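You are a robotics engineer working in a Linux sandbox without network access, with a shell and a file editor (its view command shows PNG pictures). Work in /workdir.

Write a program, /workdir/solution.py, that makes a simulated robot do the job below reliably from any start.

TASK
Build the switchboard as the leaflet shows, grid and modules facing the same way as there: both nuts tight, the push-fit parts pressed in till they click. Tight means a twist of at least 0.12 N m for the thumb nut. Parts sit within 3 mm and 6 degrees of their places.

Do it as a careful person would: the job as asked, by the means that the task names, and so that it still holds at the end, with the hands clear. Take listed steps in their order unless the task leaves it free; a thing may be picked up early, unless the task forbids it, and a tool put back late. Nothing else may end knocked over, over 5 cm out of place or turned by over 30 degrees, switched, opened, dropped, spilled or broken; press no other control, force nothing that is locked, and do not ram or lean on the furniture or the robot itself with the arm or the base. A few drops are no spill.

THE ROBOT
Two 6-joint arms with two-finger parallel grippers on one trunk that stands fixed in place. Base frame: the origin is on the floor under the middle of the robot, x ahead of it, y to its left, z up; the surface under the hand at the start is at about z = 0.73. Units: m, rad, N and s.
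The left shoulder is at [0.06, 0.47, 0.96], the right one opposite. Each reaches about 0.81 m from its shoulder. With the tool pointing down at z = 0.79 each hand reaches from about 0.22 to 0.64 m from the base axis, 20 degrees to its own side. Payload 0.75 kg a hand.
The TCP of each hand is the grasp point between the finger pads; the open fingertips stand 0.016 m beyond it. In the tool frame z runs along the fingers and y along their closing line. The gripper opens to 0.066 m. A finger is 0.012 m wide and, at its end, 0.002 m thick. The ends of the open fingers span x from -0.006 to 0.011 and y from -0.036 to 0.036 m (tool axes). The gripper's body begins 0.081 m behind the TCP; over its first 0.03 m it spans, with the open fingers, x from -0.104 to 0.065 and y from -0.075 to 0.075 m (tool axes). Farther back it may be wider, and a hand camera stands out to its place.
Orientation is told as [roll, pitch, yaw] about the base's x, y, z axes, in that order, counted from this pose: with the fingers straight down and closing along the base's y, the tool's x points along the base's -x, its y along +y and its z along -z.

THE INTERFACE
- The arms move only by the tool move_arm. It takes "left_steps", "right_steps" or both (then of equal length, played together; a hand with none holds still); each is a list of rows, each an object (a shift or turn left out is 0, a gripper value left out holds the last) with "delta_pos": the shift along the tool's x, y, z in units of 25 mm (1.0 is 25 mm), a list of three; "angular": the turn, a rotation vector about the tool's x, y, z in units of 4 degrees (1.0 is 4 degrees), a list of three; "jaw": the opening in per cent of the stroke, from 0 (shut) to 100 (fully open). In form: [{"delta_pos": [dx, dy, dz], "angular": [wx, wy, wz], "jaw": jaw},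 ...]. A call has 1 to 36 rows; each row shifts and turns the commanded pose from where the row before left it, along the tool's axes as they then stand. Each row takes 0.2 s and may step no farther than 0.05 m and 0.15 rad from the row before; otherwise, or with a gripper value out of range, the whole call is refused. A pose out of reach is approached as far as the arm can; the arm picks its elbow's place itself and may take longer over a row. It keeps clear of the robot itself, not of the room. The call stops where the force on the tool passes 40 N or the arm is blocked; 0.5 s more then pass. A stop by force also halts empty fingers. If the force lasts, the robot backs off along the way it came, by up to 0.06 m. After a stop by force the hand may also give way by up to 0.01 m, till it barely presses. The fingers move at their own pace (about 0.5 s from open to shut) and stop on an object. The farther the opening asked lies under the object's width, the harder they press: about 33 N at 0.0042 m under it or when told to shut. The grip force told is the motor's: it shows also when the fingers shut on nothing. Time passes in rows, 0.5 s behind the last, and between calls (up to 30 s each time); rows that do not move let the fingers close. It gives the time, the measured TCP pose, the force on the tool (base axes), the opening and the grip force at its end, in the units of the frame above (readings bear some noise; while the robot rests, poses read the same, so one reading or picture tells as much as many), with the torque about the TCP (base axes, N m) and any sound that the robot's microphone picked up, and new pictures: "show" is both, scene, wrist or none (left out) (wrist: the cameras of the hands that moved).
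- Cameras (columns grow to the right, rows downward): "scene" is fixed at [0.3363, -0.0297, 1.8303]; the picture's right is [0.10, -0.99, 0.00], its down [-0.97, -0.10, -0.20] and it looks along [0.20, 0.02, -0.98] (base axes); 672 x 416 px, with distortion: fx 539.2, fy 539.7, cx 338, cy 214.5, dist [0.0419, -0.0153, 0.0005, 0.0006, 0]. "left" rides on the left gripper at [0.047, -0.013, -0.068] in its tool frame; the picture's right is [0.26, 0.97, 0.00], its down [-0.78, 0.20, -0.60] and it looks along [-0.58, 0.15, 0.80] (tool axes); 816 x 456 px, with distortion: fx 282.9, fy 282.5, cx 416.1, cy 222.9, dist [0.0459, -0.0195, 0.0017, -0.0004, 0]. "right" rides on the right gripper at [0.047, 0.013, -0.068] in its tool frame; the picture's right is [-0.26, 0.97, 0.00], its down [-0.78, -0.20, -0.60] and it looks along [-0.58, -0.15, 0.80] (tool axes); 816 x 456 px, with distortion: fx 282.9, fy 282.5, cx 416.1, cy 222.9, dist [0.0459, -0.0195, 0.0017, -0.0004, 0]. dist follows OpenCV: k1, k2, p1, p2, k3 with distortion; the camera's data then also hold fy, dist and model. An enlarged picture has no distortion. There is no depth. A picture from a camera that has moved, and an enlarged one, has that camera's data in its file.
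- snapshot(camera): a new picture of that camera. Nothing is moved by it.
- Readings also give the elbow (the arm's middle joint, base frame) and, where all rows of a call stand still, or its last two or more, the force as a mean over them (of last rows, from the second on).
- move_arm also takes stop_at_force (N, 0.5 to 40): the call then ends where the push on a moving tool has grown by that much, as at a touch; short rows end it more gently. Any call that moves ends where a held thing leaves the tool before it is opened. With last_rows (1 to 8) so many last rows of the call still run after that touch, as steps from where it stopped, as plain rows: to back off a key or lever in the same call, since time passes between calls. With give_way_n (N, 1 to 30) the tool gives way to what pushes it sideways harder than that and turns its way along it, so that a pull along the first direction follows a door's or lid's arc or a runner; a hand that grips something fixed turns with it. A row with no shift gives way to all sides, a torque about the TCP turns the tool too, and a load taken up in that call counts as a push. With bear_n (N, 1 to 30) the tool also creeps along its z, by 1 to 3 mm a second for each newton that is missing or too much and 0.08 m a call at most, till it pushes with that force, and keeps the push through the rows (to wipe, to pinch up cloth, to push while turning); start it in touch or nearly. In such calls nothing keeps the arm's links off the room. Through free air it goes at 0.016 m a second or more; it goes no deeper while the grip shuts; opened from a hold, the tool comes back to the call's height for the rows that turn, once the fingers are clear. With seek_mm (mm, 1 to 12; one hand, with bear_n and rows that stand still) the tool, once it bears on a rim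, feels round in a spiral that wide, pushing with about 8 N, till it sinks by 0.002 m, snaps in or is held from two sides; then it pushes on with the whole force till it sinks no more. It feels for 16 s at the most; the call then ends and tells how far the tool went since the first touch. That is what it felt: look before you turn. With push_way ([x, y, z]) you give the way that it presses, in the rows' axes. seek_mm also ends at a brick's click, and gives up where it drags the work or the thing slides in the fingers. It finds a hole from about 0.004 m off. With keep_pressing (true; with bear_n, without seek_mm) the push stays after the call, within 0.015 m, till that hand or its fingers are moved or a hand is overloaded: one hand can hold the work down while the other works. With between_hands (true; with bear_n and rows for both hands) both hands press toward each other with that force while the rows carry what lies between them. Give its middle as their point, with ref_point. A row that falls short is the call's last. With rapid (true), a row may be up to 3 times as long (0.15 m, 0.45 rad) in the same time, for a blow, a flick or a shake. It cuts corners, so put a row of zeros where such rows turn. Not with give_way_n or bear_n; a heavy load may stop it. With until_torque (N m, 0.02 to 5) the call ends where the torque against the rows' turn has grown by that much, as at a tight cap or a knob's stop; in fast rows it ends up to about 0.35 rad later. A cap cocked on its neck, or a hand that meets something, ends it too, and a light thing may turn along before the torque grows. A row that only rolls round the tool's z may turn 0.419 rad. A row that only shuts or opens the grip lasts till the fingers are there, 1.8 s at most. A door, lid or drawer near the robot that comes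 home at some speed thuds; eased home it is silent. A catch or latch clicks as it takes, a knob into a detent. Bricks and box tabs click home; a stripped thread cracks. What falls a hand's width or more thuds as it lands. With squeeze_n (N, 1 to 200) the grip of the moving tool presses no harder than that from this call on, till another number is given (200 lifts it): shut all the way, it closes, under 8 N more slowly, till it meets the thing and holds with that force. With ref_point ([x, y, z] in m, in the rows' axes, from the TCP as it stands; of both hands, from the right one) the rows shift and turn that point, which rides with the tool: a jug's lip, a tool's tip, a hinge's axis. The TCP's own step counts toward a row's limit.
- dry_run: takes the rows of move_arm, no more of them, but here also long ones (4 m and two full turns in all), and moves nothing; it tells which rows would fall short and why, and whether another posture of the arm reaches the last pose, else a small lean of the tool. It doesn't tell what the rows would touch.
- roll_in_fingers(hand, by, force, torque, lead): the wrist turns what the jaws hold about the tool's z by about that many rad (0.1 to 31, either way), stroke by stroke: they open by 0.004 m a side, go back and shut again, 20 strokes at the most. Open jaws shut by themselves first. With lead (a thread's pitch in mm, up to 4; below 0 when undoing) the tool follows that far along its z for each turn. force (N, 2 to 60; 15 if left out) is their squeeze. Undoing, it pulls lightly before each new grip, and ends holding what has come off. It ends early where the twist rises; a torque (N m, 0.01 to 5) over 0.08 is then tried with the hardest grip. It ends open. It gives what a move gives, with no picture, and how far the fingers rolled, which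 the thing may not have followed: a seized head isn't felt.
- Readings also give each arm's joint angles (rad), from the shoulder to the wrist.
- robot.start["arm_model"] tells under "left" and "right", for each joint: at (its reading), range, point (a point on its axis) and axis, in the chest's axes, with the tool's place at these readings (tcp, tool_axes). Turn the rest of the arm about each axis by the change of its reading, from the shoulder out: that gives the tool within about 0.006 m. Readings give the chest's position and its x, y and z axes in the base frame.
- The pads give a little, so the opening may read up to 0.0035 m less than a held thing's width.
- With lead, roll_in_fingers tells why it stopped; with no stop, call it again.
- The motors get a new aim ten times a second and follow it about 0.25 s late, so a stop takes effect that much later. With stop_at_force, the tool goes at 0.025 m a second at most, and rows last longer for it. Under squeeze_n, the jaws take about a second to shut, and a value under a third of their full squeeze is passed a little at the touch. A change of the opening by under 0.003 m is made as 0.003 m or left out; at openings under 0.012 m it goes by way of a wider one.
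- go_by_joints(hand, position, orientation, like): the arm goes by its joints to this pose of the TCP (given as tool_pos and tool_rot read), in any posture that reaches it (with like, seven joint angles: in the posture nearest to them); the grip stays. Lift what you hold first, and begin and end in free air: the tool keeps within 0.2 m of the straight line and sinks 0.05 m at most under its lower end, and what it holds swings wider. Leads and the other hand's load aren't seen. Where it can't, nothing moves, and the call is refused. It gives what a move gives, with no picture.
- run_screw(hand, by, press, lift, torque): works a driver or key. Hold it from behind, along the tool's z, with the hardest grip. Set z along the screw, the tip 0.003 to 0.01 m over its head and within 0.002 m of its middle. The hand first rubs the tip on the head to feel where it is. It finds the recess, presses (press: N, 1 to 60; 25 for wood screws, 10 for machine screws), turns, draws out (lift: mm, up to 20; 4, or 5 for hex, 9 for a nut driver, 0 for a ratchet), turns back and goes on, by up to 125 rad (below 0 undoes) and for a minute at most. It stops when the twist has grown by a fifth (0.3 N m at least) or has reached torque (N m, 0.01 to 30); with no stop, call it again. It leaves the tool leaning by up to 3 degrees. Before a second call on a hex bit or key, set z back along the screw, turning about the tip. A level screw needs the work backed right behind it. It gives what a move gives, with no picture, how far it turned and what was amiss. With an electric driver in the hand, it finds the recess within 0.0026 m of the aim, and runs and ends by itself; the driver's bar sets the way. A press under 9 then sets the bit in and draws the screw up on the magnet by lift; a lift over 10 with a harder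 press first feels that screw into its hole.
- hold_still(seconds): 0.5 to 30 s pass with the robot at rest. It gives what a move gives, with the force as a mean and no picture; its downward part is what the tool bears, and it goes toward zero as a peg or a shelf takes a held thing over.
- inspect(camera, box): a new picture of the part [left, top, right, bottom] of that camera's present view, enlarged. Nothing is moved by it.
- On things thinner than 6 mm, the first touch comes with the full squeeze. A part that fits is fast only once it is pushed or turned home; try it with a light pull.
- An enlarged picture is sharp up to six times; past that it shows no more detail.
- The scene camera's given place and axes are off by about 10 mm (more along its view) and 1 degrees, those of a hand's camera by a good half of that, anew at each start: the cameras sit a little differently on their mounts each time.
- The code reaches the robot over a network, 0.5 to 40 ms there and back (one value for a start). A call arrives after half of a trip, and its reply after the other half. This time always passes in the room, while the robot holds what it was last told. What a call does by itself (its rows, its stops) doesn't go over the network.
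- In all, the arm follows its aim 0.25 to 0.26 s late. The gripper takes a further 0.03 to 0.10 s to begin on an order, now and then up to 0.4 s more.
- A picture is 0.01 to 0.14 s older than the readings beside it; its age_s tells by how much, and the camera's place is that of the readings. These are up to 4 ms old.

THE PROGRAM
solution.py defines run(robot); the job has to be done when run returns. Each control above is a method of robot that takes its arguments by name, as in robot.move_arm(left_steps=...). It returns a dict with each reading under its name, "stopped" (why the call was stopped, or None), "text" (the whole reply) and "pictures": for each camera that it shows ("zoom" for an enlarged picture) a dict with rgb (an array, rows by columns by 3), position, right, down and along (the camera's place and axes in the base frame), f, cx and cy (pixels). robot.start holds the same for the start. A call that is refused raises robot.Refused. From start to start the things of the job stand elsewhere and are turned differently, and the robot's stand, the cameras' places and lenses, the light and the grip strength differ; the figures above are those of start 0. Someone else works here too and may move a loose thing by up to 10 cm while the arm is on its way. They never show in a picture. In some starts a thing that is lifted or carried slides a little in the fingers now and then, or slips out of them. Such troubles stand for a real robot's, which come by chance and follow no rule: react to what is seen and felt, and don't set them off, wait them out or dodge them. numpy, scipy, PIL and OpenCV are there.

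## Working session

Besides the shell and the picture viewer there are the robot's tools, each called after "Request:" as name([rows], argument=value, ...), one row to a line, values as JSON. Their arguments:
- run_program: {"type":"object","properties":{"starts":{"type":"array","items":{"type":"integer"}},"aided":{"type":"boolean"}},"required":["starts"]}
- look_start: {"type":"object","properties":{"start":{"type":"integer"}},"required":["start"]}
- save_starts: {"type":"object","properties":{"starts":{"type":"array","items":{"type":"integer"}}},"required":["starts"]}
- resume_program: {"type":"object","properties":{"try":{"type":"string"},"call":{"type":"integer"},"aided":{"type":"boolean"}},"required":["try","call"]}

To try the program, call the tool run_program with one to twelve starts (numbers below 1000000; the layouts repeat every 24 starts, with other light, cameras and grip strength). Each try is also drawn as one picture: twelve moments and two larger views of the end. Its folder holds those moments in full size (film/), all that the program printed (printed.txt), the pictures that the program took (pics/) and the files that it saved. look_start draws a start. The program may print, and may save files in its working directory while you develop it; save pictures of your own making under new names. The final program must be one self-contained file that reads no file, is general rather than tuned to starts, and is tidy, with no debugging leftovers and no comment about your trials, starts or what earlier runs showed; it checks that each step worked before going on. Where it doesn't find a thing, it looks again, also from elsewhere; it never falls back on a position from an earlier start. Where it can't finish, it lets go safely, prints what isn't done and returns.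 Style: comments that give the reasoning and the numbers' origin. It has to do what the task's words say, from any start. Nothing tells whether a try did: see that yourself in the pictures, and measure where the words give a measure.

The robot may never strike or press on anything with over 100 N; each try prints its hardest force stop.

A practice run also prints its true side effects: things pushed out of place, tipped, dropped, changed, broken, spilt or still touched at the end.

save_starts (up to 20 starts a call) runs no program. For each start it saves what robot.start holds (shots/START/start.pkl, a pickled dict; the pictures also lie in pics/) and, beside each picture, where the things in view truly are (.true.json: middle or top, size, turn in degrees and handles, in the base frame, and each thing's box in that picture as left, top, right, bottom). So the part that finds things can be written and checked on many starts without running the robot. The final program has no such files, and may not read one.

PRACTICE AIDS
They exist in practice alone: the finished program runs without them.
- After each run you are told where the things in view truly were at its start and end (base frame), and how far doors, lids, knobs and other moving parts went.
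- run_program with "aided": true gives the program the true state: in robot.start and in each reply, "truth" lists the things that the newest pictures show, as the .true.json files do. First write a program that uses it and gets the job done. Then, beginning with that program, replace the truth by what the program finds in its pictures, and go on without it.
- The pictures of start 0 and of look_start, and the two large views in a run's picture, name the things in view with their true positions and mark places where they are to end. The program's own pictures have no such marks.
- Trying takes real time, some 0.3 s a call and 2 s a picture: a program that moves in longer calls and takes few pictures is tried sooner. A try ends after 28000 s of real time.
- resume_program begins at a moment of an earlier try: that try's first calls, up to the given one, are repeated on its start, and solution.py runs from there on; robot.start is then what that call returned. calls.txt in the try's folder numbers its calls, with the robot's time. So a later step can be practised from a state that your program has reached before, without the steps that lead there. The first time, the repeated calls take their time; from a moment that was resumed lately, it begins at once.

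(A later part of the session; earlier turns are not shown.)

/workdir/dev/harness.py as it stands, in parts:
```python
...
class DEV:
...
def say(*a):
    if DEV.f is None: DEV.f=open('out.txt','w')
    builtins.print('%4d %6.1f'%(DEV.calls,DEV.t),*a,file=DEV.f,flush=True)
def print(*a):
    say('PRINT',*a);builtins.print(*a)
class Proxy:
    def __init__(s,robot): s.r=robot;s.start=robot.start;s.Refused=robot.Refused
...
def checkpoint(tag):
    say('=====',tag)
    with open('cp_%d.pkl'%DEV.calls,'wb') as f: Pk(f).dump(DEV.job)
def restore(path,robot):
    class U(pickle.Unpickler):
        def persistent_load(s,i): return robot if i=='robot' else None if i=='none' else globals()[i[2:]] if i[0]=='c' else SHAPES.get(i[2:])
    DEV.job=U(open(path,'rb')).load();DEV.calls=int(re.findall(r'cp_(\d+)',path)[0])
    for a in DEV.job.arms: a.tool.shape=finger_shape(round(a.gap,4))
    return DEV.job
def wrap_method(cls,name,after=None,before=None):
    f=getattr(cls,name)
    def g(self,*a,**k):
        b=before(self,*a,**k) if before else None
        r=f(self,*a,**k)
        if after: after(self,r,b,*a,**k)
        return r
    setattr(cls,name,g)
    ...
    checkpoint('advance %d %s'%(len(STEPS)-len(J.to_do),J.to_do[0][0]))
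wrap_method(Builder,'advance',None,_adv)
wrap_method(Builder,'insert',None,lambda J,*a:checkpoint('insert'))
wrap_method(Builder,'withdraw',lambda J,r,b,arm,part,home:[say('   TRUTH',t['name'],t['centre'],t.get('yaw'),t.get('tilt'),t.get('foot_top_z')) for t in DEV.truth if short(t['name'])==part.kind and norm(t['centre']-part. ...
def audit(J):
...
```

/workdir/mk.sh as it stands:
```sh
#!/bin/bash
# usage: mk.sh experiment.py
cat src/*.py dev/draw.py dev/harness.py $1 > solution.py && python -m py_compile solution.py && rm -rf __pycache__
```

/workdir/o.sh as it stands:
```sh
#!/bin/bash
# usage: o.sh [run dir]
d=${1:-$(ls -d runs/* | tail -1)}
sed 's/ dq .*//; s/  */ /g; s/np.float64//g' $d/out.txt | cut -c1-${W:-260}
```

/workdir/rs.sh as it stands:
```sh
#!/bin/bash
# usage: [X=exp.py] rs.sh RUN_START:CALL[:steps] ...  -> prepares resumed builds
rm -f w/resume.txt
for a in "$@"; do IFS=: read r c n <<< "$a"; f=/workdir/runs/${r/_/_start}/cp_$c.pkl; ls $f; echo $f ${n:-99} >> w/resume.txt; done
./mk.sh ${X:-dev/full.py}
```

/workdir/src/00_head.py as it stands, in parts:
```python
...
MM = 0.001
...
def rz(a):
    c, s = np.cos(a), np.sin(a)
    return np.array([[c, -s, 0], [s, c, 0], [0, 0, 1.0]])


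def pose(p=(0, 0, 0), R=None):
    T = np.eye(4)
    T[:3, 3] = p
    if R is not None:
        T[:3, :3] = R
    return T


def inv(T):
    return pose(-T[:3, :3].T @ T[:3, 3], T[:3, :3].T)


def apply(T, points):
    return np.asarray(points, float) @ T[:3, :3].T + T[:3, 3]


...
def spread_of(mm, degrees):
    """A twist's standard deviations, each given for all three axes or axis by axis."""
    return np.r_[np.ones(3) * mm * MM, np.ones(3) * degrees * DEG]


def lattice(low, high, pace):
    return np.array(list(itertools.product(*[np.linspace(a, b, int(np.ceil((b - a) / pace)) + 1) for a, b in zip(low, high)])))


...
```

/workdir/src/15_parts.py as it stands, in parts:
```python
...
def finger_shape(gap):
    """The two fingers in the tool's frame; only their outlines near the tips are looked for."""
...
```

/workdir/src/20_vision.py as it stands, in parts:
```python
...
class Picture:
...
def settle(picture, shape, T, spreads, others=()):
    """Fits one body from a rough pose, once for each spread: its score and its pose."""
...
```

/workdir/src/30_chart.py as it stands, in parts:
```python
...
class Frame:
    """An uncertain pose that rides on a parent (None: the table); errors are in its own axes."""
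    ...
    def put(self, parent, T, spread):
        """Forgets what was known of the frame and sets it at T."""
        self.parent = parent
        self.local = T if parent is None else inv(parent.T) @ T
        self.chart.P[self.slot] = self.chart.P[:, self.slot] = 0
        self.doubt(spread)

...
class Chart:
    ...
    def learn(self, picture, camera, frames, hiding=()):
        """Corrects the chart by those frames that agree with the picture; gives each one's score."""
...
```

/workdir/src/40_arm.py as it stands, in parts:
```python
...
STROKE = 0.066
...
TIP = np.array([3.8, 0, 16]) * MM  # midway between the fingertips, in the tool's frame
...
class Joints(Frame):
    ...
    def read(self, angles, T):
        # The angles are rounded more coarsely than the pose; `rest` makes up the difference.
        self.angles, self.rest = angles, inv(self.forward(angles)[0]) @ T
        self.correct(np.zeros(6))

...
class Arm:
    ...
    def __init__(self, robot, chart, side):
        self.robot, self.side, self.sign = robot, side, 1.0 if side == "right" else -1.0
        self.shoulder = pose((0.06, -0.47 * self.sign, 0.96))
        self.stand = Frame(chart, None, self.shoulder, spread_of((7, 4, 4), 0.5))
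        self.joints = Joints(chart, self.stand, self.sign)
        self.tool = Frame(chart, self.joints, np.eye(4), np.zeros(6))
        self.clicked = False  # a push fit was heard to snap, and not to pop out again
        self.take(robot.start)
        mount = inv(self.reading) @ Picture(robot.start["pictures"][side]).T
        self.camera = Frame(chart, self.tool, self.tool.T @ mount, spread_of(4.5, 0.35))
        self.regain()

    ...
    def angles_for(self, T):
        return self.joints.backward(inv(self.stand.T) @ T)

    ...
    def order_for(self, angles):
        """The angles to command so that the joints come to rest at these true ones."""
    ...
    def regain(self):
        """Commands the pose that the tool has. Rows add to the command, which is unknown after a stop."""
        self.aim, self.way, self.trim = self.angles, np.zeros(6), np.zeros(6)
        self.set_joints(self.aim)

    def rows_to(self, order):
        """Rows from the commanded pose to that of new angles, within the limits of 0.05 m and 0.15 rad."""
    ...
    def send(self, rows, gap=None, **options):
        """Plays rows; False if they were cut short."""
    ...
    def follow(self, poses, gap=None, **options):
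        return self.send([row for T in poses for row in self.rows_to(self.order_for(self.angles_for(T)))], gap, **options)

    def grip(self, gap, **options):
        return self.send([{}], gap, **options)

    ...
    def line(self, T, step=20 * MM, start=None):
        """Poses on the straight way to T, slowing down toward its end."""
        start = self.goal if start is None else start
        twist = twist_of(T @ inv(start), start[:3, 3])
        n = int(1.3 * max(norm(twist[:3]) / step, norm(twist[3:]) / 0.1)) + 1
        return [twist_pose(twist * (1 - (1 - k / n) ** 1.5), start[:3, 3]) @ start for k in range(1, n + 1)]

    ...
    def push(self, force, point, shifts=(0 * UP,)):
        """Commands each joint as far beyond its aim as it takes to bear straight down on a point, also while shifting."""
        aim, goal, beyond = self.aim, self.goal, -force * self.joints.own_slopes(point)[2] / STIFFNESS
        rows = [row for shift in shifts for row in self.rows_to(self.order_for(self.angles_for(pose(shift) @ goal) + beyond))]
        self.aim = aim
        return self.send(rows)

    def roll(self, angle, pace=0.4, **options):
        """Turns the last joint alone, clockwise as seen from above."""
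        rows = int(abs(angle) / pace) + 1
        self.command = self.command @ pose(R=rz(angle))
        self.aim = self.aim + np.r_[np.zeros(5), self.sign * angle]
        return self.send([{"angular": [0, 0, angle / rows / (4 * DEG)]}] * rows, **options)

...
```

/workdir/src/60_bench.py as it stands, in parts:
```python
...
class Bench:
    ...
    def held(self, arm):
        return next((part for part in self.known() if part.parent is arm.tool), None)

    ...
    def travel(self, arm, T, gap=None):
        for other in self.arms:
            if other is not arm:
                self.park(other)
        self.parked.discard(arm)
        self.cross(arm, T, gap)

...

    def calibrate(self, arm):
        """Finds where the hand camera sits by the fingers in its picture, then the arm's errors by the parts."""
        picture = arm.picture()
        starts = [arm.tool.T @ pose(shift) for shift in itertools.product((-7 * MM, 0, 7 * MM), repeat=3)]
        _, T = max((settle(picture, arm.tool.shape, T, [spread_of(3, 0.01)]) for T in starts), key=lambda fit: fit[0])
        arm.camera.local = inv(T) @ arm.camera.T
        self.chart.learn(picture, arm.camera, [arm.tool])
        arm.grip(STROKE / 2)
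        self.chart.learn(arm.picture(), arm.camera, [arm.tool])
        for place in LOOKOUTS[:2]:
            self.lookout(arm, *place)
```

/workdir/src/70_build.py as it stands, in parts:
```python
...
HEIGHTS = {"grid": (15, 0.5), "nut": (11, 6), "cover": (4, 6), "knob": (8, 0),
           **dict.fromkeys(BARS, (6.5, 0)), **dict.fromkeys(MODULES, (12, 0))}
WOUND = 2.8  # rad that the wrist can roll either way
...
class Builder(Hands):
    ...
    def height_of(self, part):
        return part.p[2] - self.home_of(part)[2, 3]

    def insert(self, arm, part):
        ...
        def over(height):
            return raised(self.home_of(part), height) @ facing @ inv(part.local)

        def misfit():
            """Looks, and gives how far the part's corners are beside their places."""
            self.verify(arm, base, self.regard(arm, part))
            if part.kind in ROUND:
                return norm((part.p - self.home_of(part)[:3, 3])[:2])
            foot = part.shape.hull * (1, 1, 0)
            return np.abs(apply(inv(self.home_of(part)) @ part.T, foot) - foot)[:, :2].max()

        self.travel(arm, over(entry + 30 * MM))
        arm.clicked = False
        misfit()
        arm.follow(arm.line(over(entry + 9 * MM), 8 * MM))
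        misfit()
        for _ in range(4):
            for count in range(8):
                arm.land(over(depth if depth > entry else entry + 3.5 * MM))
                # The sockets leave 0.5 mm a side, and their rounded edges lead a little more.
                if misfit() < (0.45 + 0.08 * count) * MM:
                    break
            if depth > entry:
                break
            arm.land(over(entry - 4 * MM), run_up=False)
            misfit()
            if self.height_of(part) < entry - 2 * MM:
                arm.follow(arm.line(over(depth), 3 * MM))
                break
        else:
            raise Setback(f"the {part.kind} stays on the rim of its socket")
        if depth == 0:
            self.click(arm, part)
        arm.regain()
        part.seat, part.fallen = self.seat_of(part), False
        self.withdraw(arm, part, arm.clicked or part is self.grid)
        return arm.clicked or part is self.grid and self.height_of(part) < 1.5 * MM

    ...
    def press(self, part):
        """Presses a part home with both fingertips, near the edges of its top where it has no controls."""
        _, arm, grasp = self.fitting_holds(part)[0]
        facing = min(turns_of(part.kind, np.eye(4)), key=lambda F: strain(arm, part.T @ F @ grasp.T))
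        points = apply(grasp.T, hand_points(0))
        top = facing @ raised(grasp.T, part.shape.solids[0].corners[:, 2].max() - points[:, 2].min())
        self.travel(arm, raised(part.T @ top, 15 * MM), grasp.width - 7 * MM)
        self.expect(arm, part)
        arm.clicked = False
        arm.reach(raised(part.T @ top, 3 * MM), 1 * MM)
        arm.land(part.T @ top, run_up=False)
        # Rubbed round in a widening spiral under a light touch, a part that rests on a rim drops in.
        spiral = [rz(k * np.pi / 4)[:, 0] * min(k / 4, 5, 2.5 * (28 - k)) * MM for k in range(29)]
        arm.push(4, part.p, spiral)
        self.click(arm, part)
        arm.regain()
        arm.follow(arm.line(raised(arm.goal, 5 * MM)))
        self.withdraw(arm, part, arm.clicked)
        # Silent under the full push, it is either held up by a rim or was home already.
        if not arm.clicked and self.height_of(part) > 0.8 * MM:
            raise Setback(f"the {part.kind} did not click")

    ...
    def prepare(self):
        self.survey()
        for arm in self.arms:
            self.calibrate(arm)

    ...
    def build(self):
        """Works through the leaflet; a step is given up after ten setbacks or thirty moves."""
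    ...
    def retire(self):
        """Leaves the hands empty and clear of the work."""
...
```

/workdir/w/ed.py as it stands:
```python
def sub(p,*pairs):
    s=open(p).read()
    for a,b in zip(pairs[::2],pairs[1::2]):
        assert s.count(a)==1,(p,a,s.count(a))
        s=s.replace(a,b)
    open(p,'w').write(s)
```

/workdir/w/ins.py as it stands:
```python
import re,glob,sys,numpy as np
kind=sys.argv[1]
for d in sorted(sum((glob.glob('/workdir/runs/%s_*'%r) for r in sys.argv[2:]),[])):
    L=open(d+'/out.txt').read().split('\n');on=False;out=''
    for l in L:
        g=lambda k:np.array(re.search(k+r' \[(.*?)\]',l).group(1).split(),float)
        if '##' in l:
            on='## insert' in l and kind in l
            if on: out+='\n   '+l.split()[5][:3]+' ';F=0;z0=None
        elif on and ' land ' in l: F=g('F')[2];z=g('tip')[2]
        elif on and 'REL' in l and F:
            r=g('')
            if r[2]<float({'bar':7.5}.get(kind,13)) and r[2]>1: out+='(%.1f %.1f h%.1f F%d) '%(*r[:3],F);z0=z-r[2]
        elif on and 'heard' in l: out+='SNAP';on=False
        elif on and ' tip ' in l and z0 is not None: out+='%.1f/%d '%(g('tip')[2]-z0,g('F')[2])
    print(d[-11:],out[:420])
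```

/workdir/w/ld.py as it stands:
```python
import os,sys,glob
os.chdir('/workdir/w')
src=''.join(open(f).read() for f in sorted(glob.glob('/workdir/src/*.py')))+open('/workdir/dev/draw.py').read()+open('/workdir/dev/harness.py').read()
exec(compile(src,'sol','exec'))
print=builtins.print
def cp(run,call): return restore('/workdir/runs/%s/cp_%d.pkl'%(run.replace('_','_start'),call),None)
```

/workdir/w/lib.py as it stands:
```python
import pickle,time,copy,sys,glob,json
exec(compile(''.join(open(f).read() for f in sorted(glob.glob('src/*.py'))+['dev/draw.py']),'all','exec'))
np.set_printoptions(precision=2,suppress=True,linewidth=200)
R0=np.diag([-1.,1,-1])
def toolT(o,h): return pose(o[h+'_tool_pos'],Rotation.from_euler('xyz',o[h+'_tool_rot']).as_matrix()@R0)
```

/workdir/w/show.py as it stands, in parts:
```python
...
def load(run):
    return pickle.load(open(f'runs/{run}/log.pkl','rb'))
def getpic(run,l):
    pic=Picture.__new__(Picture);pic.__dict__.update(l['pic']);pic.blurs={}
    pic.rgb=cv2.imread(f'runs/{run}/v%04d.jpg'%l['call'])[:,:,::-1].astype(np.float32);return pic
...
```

View /workdir/w/a.png

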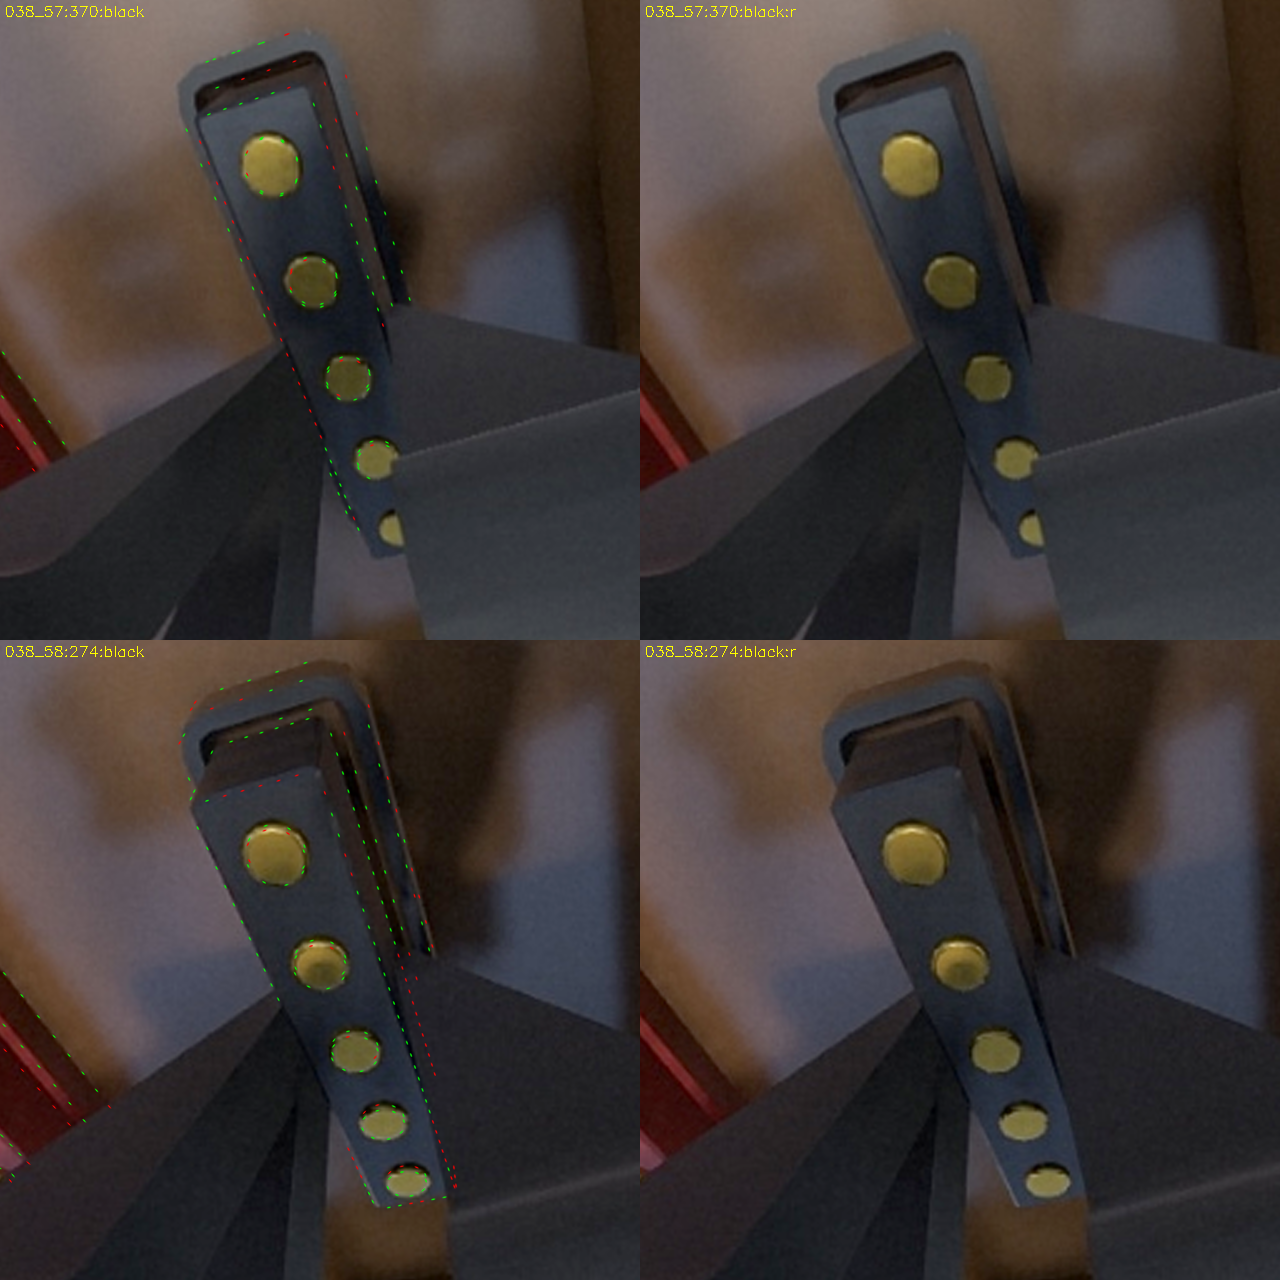

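```bash
cd /workdir && for d in runs/034_* runs/038_*; do echo "${d: -2} $(W=140 ./o.sh $d | grep fingers: | sed 's/.*look//' | tr '\n' ' ')"; done; W=140 ./o.sh runs/038_start58 | grep -E 'fingers:' | cut -c1-20; cat > w/t.py <<'EOF'
exec(open('/workdir/w/ld.py').read())
for r in ['038_%d'%i for i in range(56,64)]:
    fs=sorted(int(re.findall(r'cp_(\d+)',f)[0]) for f in glob.glob('/workdir/runs/%s/cp_*'%r.replace('_','_start')))
    J=cp(r,fs[-1]);print(r,*[np.round(a.camera.local[:3,3]*1e3,1) for a in J.arms],*[np.round(a.joints.zeros*1e3).astype(int) for a in J.arms],*[np.round((a.stand.p-a.shoulder[:3,3])*1e3).astype(int) for a in J.arms])
EOF
python w/t.py
```

```text
48 
49 
50 
51 
52 
53 
54 
55 
56 
57 
58 
59 
60 
61 
62 
63 
038_56 [ 44.5 -12.3 -74.9] [ 48.7  11.5 -65.7] [ 10   4  -7 -27 -21 -10] [-7 -3 -2 15 47 -6] [ 0 -1  0] [ 9 -2  1]
038_57 [ 40.4  -6.4 -67.6] [ 40.9  16.6 -68.4] [  3   5   1 -17  25   3] [ 11   1   3 -49  20   5] [-1 -2  0] [0 1 1]
038_58 [ 51.  -13.9 -76.2] [ 45.4  12.9 -59.7] [ 14   0  -5 -61  14   8] [-10   2 -15  42   0  33] [ 5 -5  0] [-5 -5  3]
038_59 [ 45.7 -14.1 -63.6] [ 41.4  16.5 -60.6] [ 0  0 -2 10 32 52] [ -8 -11   4  33  27 -16] [-2  6  0] [-6  3  0]
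038_60 [ 43.1  -6.2 -62.8] [ 51.1   8.8 -70.7] [ 0 -5  6 13 -6 43] [ -4 -10   5   9  39 -45] [6 7 0] [10  5  1]
038_61 [ 41.2  -9.2 -58.5] [ 47.   14.1 -74.1] [  7  -3  -9 -36  15   8] [ 11   2   6 -47  -6 -26] [-3 -1 -1] [-2  3  1]
038_62 [ 42.2 -17.9 -69.3] [ 58.4  15.2 -72.5] [ 11   6  -2 -46 -42 -38] [-2  1 -1  8 62  9] [-6  1  0] [11  3  0]
038_63 [ 45.8  -8.3 -70.5] [ 50.4  15.1 -76. ] [ -5  -1   0  38 -14  57] [-12  -5   4  54   5   7] [0 2 1] [ 2 -4  2]
```

```bash
cd /workdir && for d in runs/034_* runs/038_*; do echo -n "${d: -2}: $(W=140 ./o.sh $d | grep -oE 'fin:[0-9]+' | cut -c5- | tr '\n' ' ') | "; done; W=140 ./o.sh runs/038_start58 | grep -E 'fin:'; c=$(W=140 ./o.sh runs/038_start58 | grep -E 'fin:' | tail -2 | awk '{print $1}' | paste -sd,); rm w/a.png; python w/show.py 038_start58 $c 1 2 150 120 700 330
```

```text
48: 97 98 98 99  | 49: 97 98 98 98  | 50: 96 97 98 98  | 51: 96 98 98 98  | 52: 97 97 98 98  | 53: 99 98 99 98  | 54: 97 97 99 98  | 55: 97 97 98 98  | 56: 97 97 98 99  | 57: 97 98 98 99  | 58: 97 97 82 12  | 59: 96 98 97 99  | 60: 97 96 99 98  | 61: 97 97 98 98  | 62: 94 97 98 99  | 63: 96 96 98 98  |  29 8.0 look [ 0. 0.1 -0. 0.4 0. -0.1] fin:97
 31 20.4 look [-0.1 -0. 0.1 0.1 0.1 0.1] fin:97
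 36 27.8 look [ 0.1 -0. 0.2 0.4 -0.3 0.5] fin:82
 38 29.5 look [-0. -0. 0. 0. 0. 0.] fin:12
```

```bash
cd /workdir && cat > w/t.py <<'EOF'
exec(open('w/show.py').read().split("if __name__")[0])
import time
np.set_printoptions(precision=1,suppress=True)
run='038_start58';L={l['call']:l for l in load(run) if 'pic' in l}
for c in 36,38:
    l=L[c];pic=getpic(run,l);sh=finger_shape(l['gap']);t=time.time()
    tool=l['tool']@pose((inv(l['tool'])@pic.T)[:3,3]-(.047,.013,-.068))
    R=[]
    for s in sorted(lattice((-.012,)*3,(.012,)*3,.0061),key=norm):
        sc,T=settle(pic,sh,tool@pose(s),[spread_of(3,.01),spread_of(1,.3)]);R.append((round(sc*100),tuple(np.round((inv(T)@pic.T)[:3,3]*1e3).astype(int).tolist())))
    print(c,time.time()-t,sorted(set(R))[::-1][:6],[i for i,r in enumerate(R) if r[0]>90])
EOF
OMP_NUM_THREADS=1 python w/t.py
```

```text
36 3.4075379371643066 [(98, (47, 15, -64)), (84, (45, 11, -57)), (83, (45, 11, -57)), (57, (50, 13, -73)), (56, (50, 13, -74)), (50, (42, 16, -54))] [0, 1, 2, 3, 4, 5, 6, 7, 8, 9, 10, 11, 12, 14, 15, 19, 20, 23, 29, 30, 32, 43, 44, 50, 54, 60, 90]
38 3.8410956859588623 [(98, (47, 15, -65)), (87, (45, 13, -60)), (58, (51, 14, -75)), (57, (51, 15, -76)), (47, (40, 15, -50)), (30, (45, 19, -67))] [0, 1, 2, 3, 4, 5, 6, 7, 8, 9, 10, 12, 13, 14, 15, 18, 19, 20, 22, 23, 25, 29, 30, 32, 33, 39, 43, 44, 45, 50, 54, 60, 64, 67, 90, 96]
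```

```bash
cd /workdir && cat > w/e.py <<'EOF'
exec(open('/workdir/w/ed.py').read())
sub('/workdir/src/60_bench.py','''    def calibrate(self, arm):
        """Finds where the hand camera sits by the fingers in its picture, then the arm's errors by the parts."""
        picture = arm.picture()
        starts = [arm.tool.T @ pose(shift) for shift in itertools.product((-7 * MM, 0, 7 * MM), repeat=3)]
        _, T = max((settle(picture, arm.tool.shape, T, [spread_of(3, 0.01)]) for T in starts), key=lambda fit: fit[0])
        arm.camera.local = inv(T) @ arm.camera.T
        self.chart.learn(picture, arm.camera, [arm.tool])
        arm.grip(STROKE / 2)
        self.chart.learn(arm.picture(), arm.camera, [arm.tool])
''','''    def find_mount(self, arm, picture):
        """Finds where the hand camera sits by the fingers in its picture; it may be 12 mm off its given place."""
        fingers, given = arm.tool.shape, picture.T @ inv(arm.mount)
        shifted = [settle(picture, fingers, given @ pose(shift * MM), [spread_of(3, 0.01)])[1]
                   for shift in itertools.product(range(-12, 13, 6), repeat=3)]
        T = max(shifted, key=lambda T: settle(picture, fingers, T, [spread_of(1, 0.3)])[0])
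        arm.camera.put(arm.tool, arm.tool.T @ inv(T) @ picture.T, spread_of(4.5, 0.35))
        self.chart.learn(picture, arm.camera, [arm.tool])

    def calibrate(self, arm):
        """Measures the hand camera's place at three openings of the fingers, then the arm's errors by the parts."""
        for gap in STROKE, 0.7 * STROKE, 0.45 * STROKE:
            arm.grip(gap)
            picture = arm.picture()
            # Seen from the right place the fingers score over 0.93, from a wrong one up to 0.87.
            if gap == STROKE or self.chart.learn(picture, arm.camera, [arm.tool])[arm.tool] < 0.9:
                self.find_mount(arm, picture)
''')
sub('/workdir/src/40_arm.py','''        mount = inv(self.reading) @ Picture(robot.start["pictures"][side]).T
        self.camera = Frame(chart, self.tool, self.tool.T @ mount, spread_of(4.5, 0.35))''','''        self.mount = inv(self.reading) @ Picture(robot.start["pictures"][side]).T
        self.camera = Frame(chart, self.tool, self.tool.T @ self.mount, np.zeros(6))''','''    def roll(self, angle''','''    def rub(self, radius, point):
        """Circles out to this radius under a light touch, so that a part that rests on a rim drops in."""
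        self.push(4, point, [rz(k * np.pi / 4)[:, 0] * radius * min(k / 20, 1, (28 - k) / 2) for k in range(29)])

    def roll(self, angle''')
sub('/workdir/src/70_build.py','''        # Rubbed round in a widening spiral under a light touch, a part that rests on a rim drops in.
        spiral = [rz(k * np.pi / 4)[:, 0] * min(k / 4, 5, 2.5 * (28 - k)) * MM for k in range(29)]
        arm.push(4, part.p, spiral)
''','''        arm.rub(5 * MM, part.p)
''','''            misfit()
            if self.height_of(part) < entry - 2 * MM:
''','''            if on_rim():
                arm.regain()
                arm.rub((2.5 + attempt / 2) * MM, part.p)
                arm.regain()
                if on_rim():
                    continue
            arm.follow(arm.line(over(depth), 3 * MM))
            break
''','''                arm.follow(arm.line(over(depth), 3 * MM))
                break
''','','''        for _ in range(4):
            for count in range(8):''','''        for attempt in range(4):
            for count in range(8):''','''        self.travel(arm, over(entry + 30 * MM))
''','''        def on_rim():
            misfit()
            return self.height_of(part) > entry - 2 * MM

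        self.travel(arm, over(entry + 30 * MM))
''','(6.5, 0)','(5.8, 0)')
EOF
python w/e.py; sed -n '/for attempt/,/depth == 0/p' src/70_build.py; ./rs.sh 038_57:359:1 038_58:259:1
```

```text
        for attempt in range(4):
            for count in range(8):
                arm.land(over(depth if depth > entry else entry + 3.5 * MM))
                # The sockets leave 0.5 mm a side, and their rounded edges lead a little more.
                if misfit() < (0.45 + 0.08 * count) * MM:
                    break
            if depth > entry:
                break
            arm.land(over(entry - 4 * MM), run_up=False)
            if on_rim():
                arm.regain()
                arm.rub((2.5 + attempt / 2) * MM, part.p)
                arm.regain()
                if on_rim():
                    continue
            arm.follow(arm.line(over(depth), 3 * MM))
            break
        else:
            raise Setback(f"the {part.kind} stays on the rim of its socket")
        if depth == 0:
/workdir/runs/038_start57/cp_359.pkl
/workdir/runs/038_start58/cp_259.pkl
```

Request:
resume_program(try="038_start57", call=359)

```text
start 57: the program ran to its end; ended at 375 s after 42 calls; force stops 0; side effects: none; picture: runs/039_start57/film.png
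truly, at the start (base frame, m): switchboard case middle [0.633, -0.012, 0.755], turned -69.0 degrees; module grid middle [0.696, 0.27, 0.737], turned -100.0 degrees; red terminal bar middle [0.452, -0.08, 0.738], turned -82.0 degrees; black terminal bar middle [0.494, -0.057, 0.738], turned -85.0 degrees; thumb nut middle [0.414, -0.104, 0.735], turned -84.0 degrees; thumb nut middle [0.456, -0.191, 0.735], turned -95.0 degrees; pilot module middle [0.564, -0.235, 0.746], turned -80.0 degrees; switch module middle [0.543, 0.337, 0.747], turned -79.0 degrees; switch module middle [0.49, 0.201, 0.747], turned -114.0 degrees; fan regulator middle [0.553, -0.182, 0.749], turned -88.0 degrees; fuse module middle [0.562, -0.362, 0.746], turned -117.0 degrees; switch module middle [0.559, 0.198, 0.747], turned -95.0 degrees; outlet module middle [0.385, 0.213, 0.745], turned -119.0 degrees; outlet module middle [0.445, 0.131, 0.745], turned -79.0 degrees; switch module middle [0.457, 0.063, 0.747], turned -61.0 degrees; regulator knob middle [0.391, -0.142, 0.737], turned -96.0 degrees
truly, at the end (base frame, m): switchboard case middle [0.357, -0.014, 0.755], turned -89.0 degrees; module grid middle [0.696, 0.27, 0.737], turned -100.0 degrees; red terminal bar middle [0.385, -0.013, 0.748], turned -88.0 degrees; black terminal bar middle [0.329, -0.015, 0.748], turned -89.0 degrees; thumb nut middle [0.335, -0.178, 0.735], turned -54.0 degrees; thumb nut middle [0.456, -0.191, 0.735], turned -95.0 degrees; pilot module middle [0.564, -0.235, 0.746], turned -80.0 degrees; switch module middle [0.543, 0.337, 0.747], turned -79.0 degrees; switch module middle [0.49, 0.201, 0.747], turned -114.0 degrees; fan regulator middle [0.553, -0.182, 0.749], turned -88.0 degrees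; fuse module middle [0.562, -0.362, 0.746], turned -117.0 degrees; switch module middle [0.559, 0.198, 0.747], turned -95.0 degrees; outlet module middle [0.385, 0.213, 0.745], turned -119.0 degrees; outlet module middle [0.296, 0.241, 0.745], turned -30.0 degrees; switch module middle [0.435, 0.281, 0.747], turned -30.0 degrees; regulator knob middle [0.392, -0.198, 0.737], turned -97.0 degrees
enough
```

Request:
resume_program(try="038_start58", call=259)

```text
start 58: the program ran to its end; ended at 836 s after 571 calls; force stops 0; side effects: none; picture: runs/040_start58/film.png
truly, at the start (base frame, m): switchboard case middle [0.615, -0.013, 0.755], turned -95.0 degrees; module grid middle [0.694, 0.259, 0.737], turned -98.0 degrees; red terminal bar middle [0.459, -0.003, 0.738], turned -97.0 degrees; black terminal bar middle [0.498, -0.048, 0.738], turned -85.0 degrees; thumb nut middle [0.505, -0.151, 0.735], turned -80.0 degrees; thumb nut middle [0.538, -0.218, 0.735], turned -97.0 degrees; pilot module middle [0.58, -0.296, 0.746], turned -57.0 degrees; switch module middle [0.559, 0.315, 0.747], turned -107.0 degrees; switch module middle [0.504, 0.19, 0.747], turned -118.0 degrees; fan regulator middle [0.435, -0.095, 0.749], turned -57.0 degrees; fuse module middle [0.449, -0.304, 0.746], turned -99.0 degrees; switch module middle [0.486, 0.126, 0.747], turned -81.0 degrees; outlet module middle [0.483, 0.274, 0.745], turned -95.0 degrees; outlet module middle [0.41, 0.173, 0.745], turned -92.0 degrees; switch module middle [0.572, 0.149, 0.747], turned -91.0 degrees; regulator knob middle [0.487, -0.205, 0.737], turned -82.0 degrees
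truly, at the end (base frame, m): switchboard case middle [0.353, -0.005, 0.755], turned -90.0 degrees; module grid middle [0.694, 0.259, 0.737], turned -98.0 degrees; red terminal bar middle [0.381, -0.005, 0.748], turned -90.0 degrees; black terminal bar middle [0.325, -0.005, 0.748], turned -90.0 degrees; thumb nut middle [0.505, -0.151, 0.735], turned -80.0 degrees; thumb nut middle [0.538, -0.218, 0.735], turned -97.0 degrees; pilot module middle [0.58, -0.296, 0.746], turned -57.0 degrees; switch module middle [0.559, 0.315, 0.747], turned -107.0 degrees; switch module middle [0.504, 0.19, 0.747], turned -118.0 degrees; fan regulator middle [0.408, -0.177, 0.749], turned -90.0 degrees; fuse module middle [0.449, -0.304, 0.746], turned -99.0 degrees; switch module middle [0.327, 0.183, 0.747], turned -60.0 degrees; outlet module middle [0.483, 0.274, 0.745], turned -95.0 degrees; outlet module middle [0.41, 0.173, 0.745], turned -92.0 degrees; switch module middle [0.572, 0.149, 0.747], turned -91.0 degrees; regulator knob middle [0.487, -0.205, 0.737], turned -82.0 degrees
Setback the black bar stays on the rim of its socket
Setback: the black bar stays on the rim of its socket.
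Setback: the black bar stays on the rim of its socket.
Setback: the black bar stays on the rim of its socket.
Setback: the black bar stays on the rim of its socket.
enough
```

```bash
cd /workdir && python w/ins.py bar 039 040 | cut -c1-300
```

```text
039_start57 
   bla (-0.6 1.5 h2.9 F6) 4.2/5 4.3/4 3.1/8 2.0/12 1.9/18 1.3/19 1.2/27 1.1/25 1.1/27 SNAP
040_start58 
   bla (0.9 -0.2 h4.6 F4) 4.5/0 (0.6 -0.0 h4.3 F4) (-0.7 0.3 h4.6 F7) 4.5/0 (-1.1 0.8 h4.6 F7) (0.1 0.4 h4.5 F6) 4.7/1 (-0.2 0.5 h4.7 F6) (0.1 -0.2 h4.6 F4) 4.3/0 (-0.2 0.2 h4.2 F4) 
   bla (-1.2 0.5 h4.7 F5) 4.6/0 (-1.1 0.7 h4.6 F5) (0.4 -0.3 h4.7 F4) 4.6/0 (0.1 -0.1 h4.7 F4) (0.5 -0.2 h4.7 F5) 4.6/0 (0.1 0.2 h4.6 F5) (-0.5 0.5 h4.6 F3) 4.4/1 (-0.6 0.8 h4.6 F3) 
   bla (1.4 -1.0 h6.6 F0) (0.1 0.5 h4.5 F4) 4.4/0 (-0
```

```bash
cd /workdir && for d in runs/0[1-4]*; do [ -f $d/out.txt ] && W=200 ./o.sh $d | awk -v d=${d:5} '/## (pick|insert|set_down)/{a=$4" "$5" "$6} /held thing left/{getline; print d,$2,a,$6,$7,$8,$9}'; done | cut -c1-90
```

```text
026_start38 127.4 set_down left outlet@(352,80) [353.2 81.2 87.2] err
029_start34 838.1 insert right regulator@(390,-183) [ 402.1 -118.4 99.9]
029_start35 618.8 insert right nut@(473,-149) [352.8 -89.6 44. ]
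029_start35 1406.6 insert right knob@(436,-235) [ 434. -219.4 90.7]
029_start38 121.7 set_down left outlet@(417,110) [411.8 114.2 91.6] err
030_start43 111.0 set_down left switch@(275,306) [360.1 334.4 88.8] err
033_start42 537.1 set_down right knob@(548,-158) [ 390.7 -400.2 50.7]
034_start49 61.6 set_down left outlet@(444,101) [445.8 99.5 90.6] err
034_start51 62.4 set_down left outlet@(370,127) [371.2 142. 87.7] err
034_start51 740.3 pick outlet@(454,286) left [454.2 288.8 38.5] err
034_start54 367.3 set_down left switch@(608,290) [569.4 380.3 39.3] err
038_start63 88.4 set_down left outlet@(437,139) [409.3 180.4 89.4] err
```

```bash
cd /workdir && cat > w/slip.py <<'EOF'
_cross=Bench.cross
def cross(J,arm,T,gap=None):
    load=J.held(arm)
    if load and not load.fallen and DEV.rng.random()<DEV.odds.get(load.kind,.12) and DEV.dropped.count(load.kind)<1+(load.kind=='nut'):
        def follow(poses,gap=None):
            del arm.follow
            k=int(DEV.rng.uniform(2,len(poses)-3)) if DEV.rng.random()<.5 else min(len(poses)-1,int(DEV.rng.uniform(3,9)))
            rows=[row for U in poses[:k+3] for row in arm.rows_to(arm.order_for(arm.angles_for(U)))]
            rows[k]=dict(rows[k],jaw=min(100,100*(arm.gap+.008)/STROKE));arm.send(rows);arm.grip(0)
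            DEV.dropped.append(load.kind);print('DROP',load.kind,np.round(apply(arm.tool.T,TIP)*1e3));return False
        arm.follow=follow
    return _cross(J,arm,T,gap)
Bench.cross=cross
def main(robot):
    DEV.rng=np.random.default_rng(int(abs(robot.start['left_tool_pos'][0]*1e4+robot.start['pictures']['scene']['f']*100)))
    DEV.odds={'grid':.4,'cover':.5,'nut':.35,'knob':.5,'red bar':.2,'black bar':.2};DEV.dropped=[]
    J=DEV.job=Builder(robot);J.prepare();J.build();J.retire();print('left to do',len(J.to_do))
EOF
python - <<'EOF'
exec(open('/workdir/w/ed.py').read())
sub('/workdir/dev/harness.py',"wrap_method(Builder,'advance',None,_adv)\n","wrap_method(Builder,'advance',None,_adv)\nwrap_method(Builder,'free_hands',lambda J,r,b:checkpoint('freed'))\n",
"    say('PRINT',*a);builtins.print(*a)","    say('PRINT',*a)\n    if not str(a[0]).startswith(('Setback','DROP')): builtins.print(*a)")
EOF
./mk.sh w/slip.py
```

```text
(no output)
```

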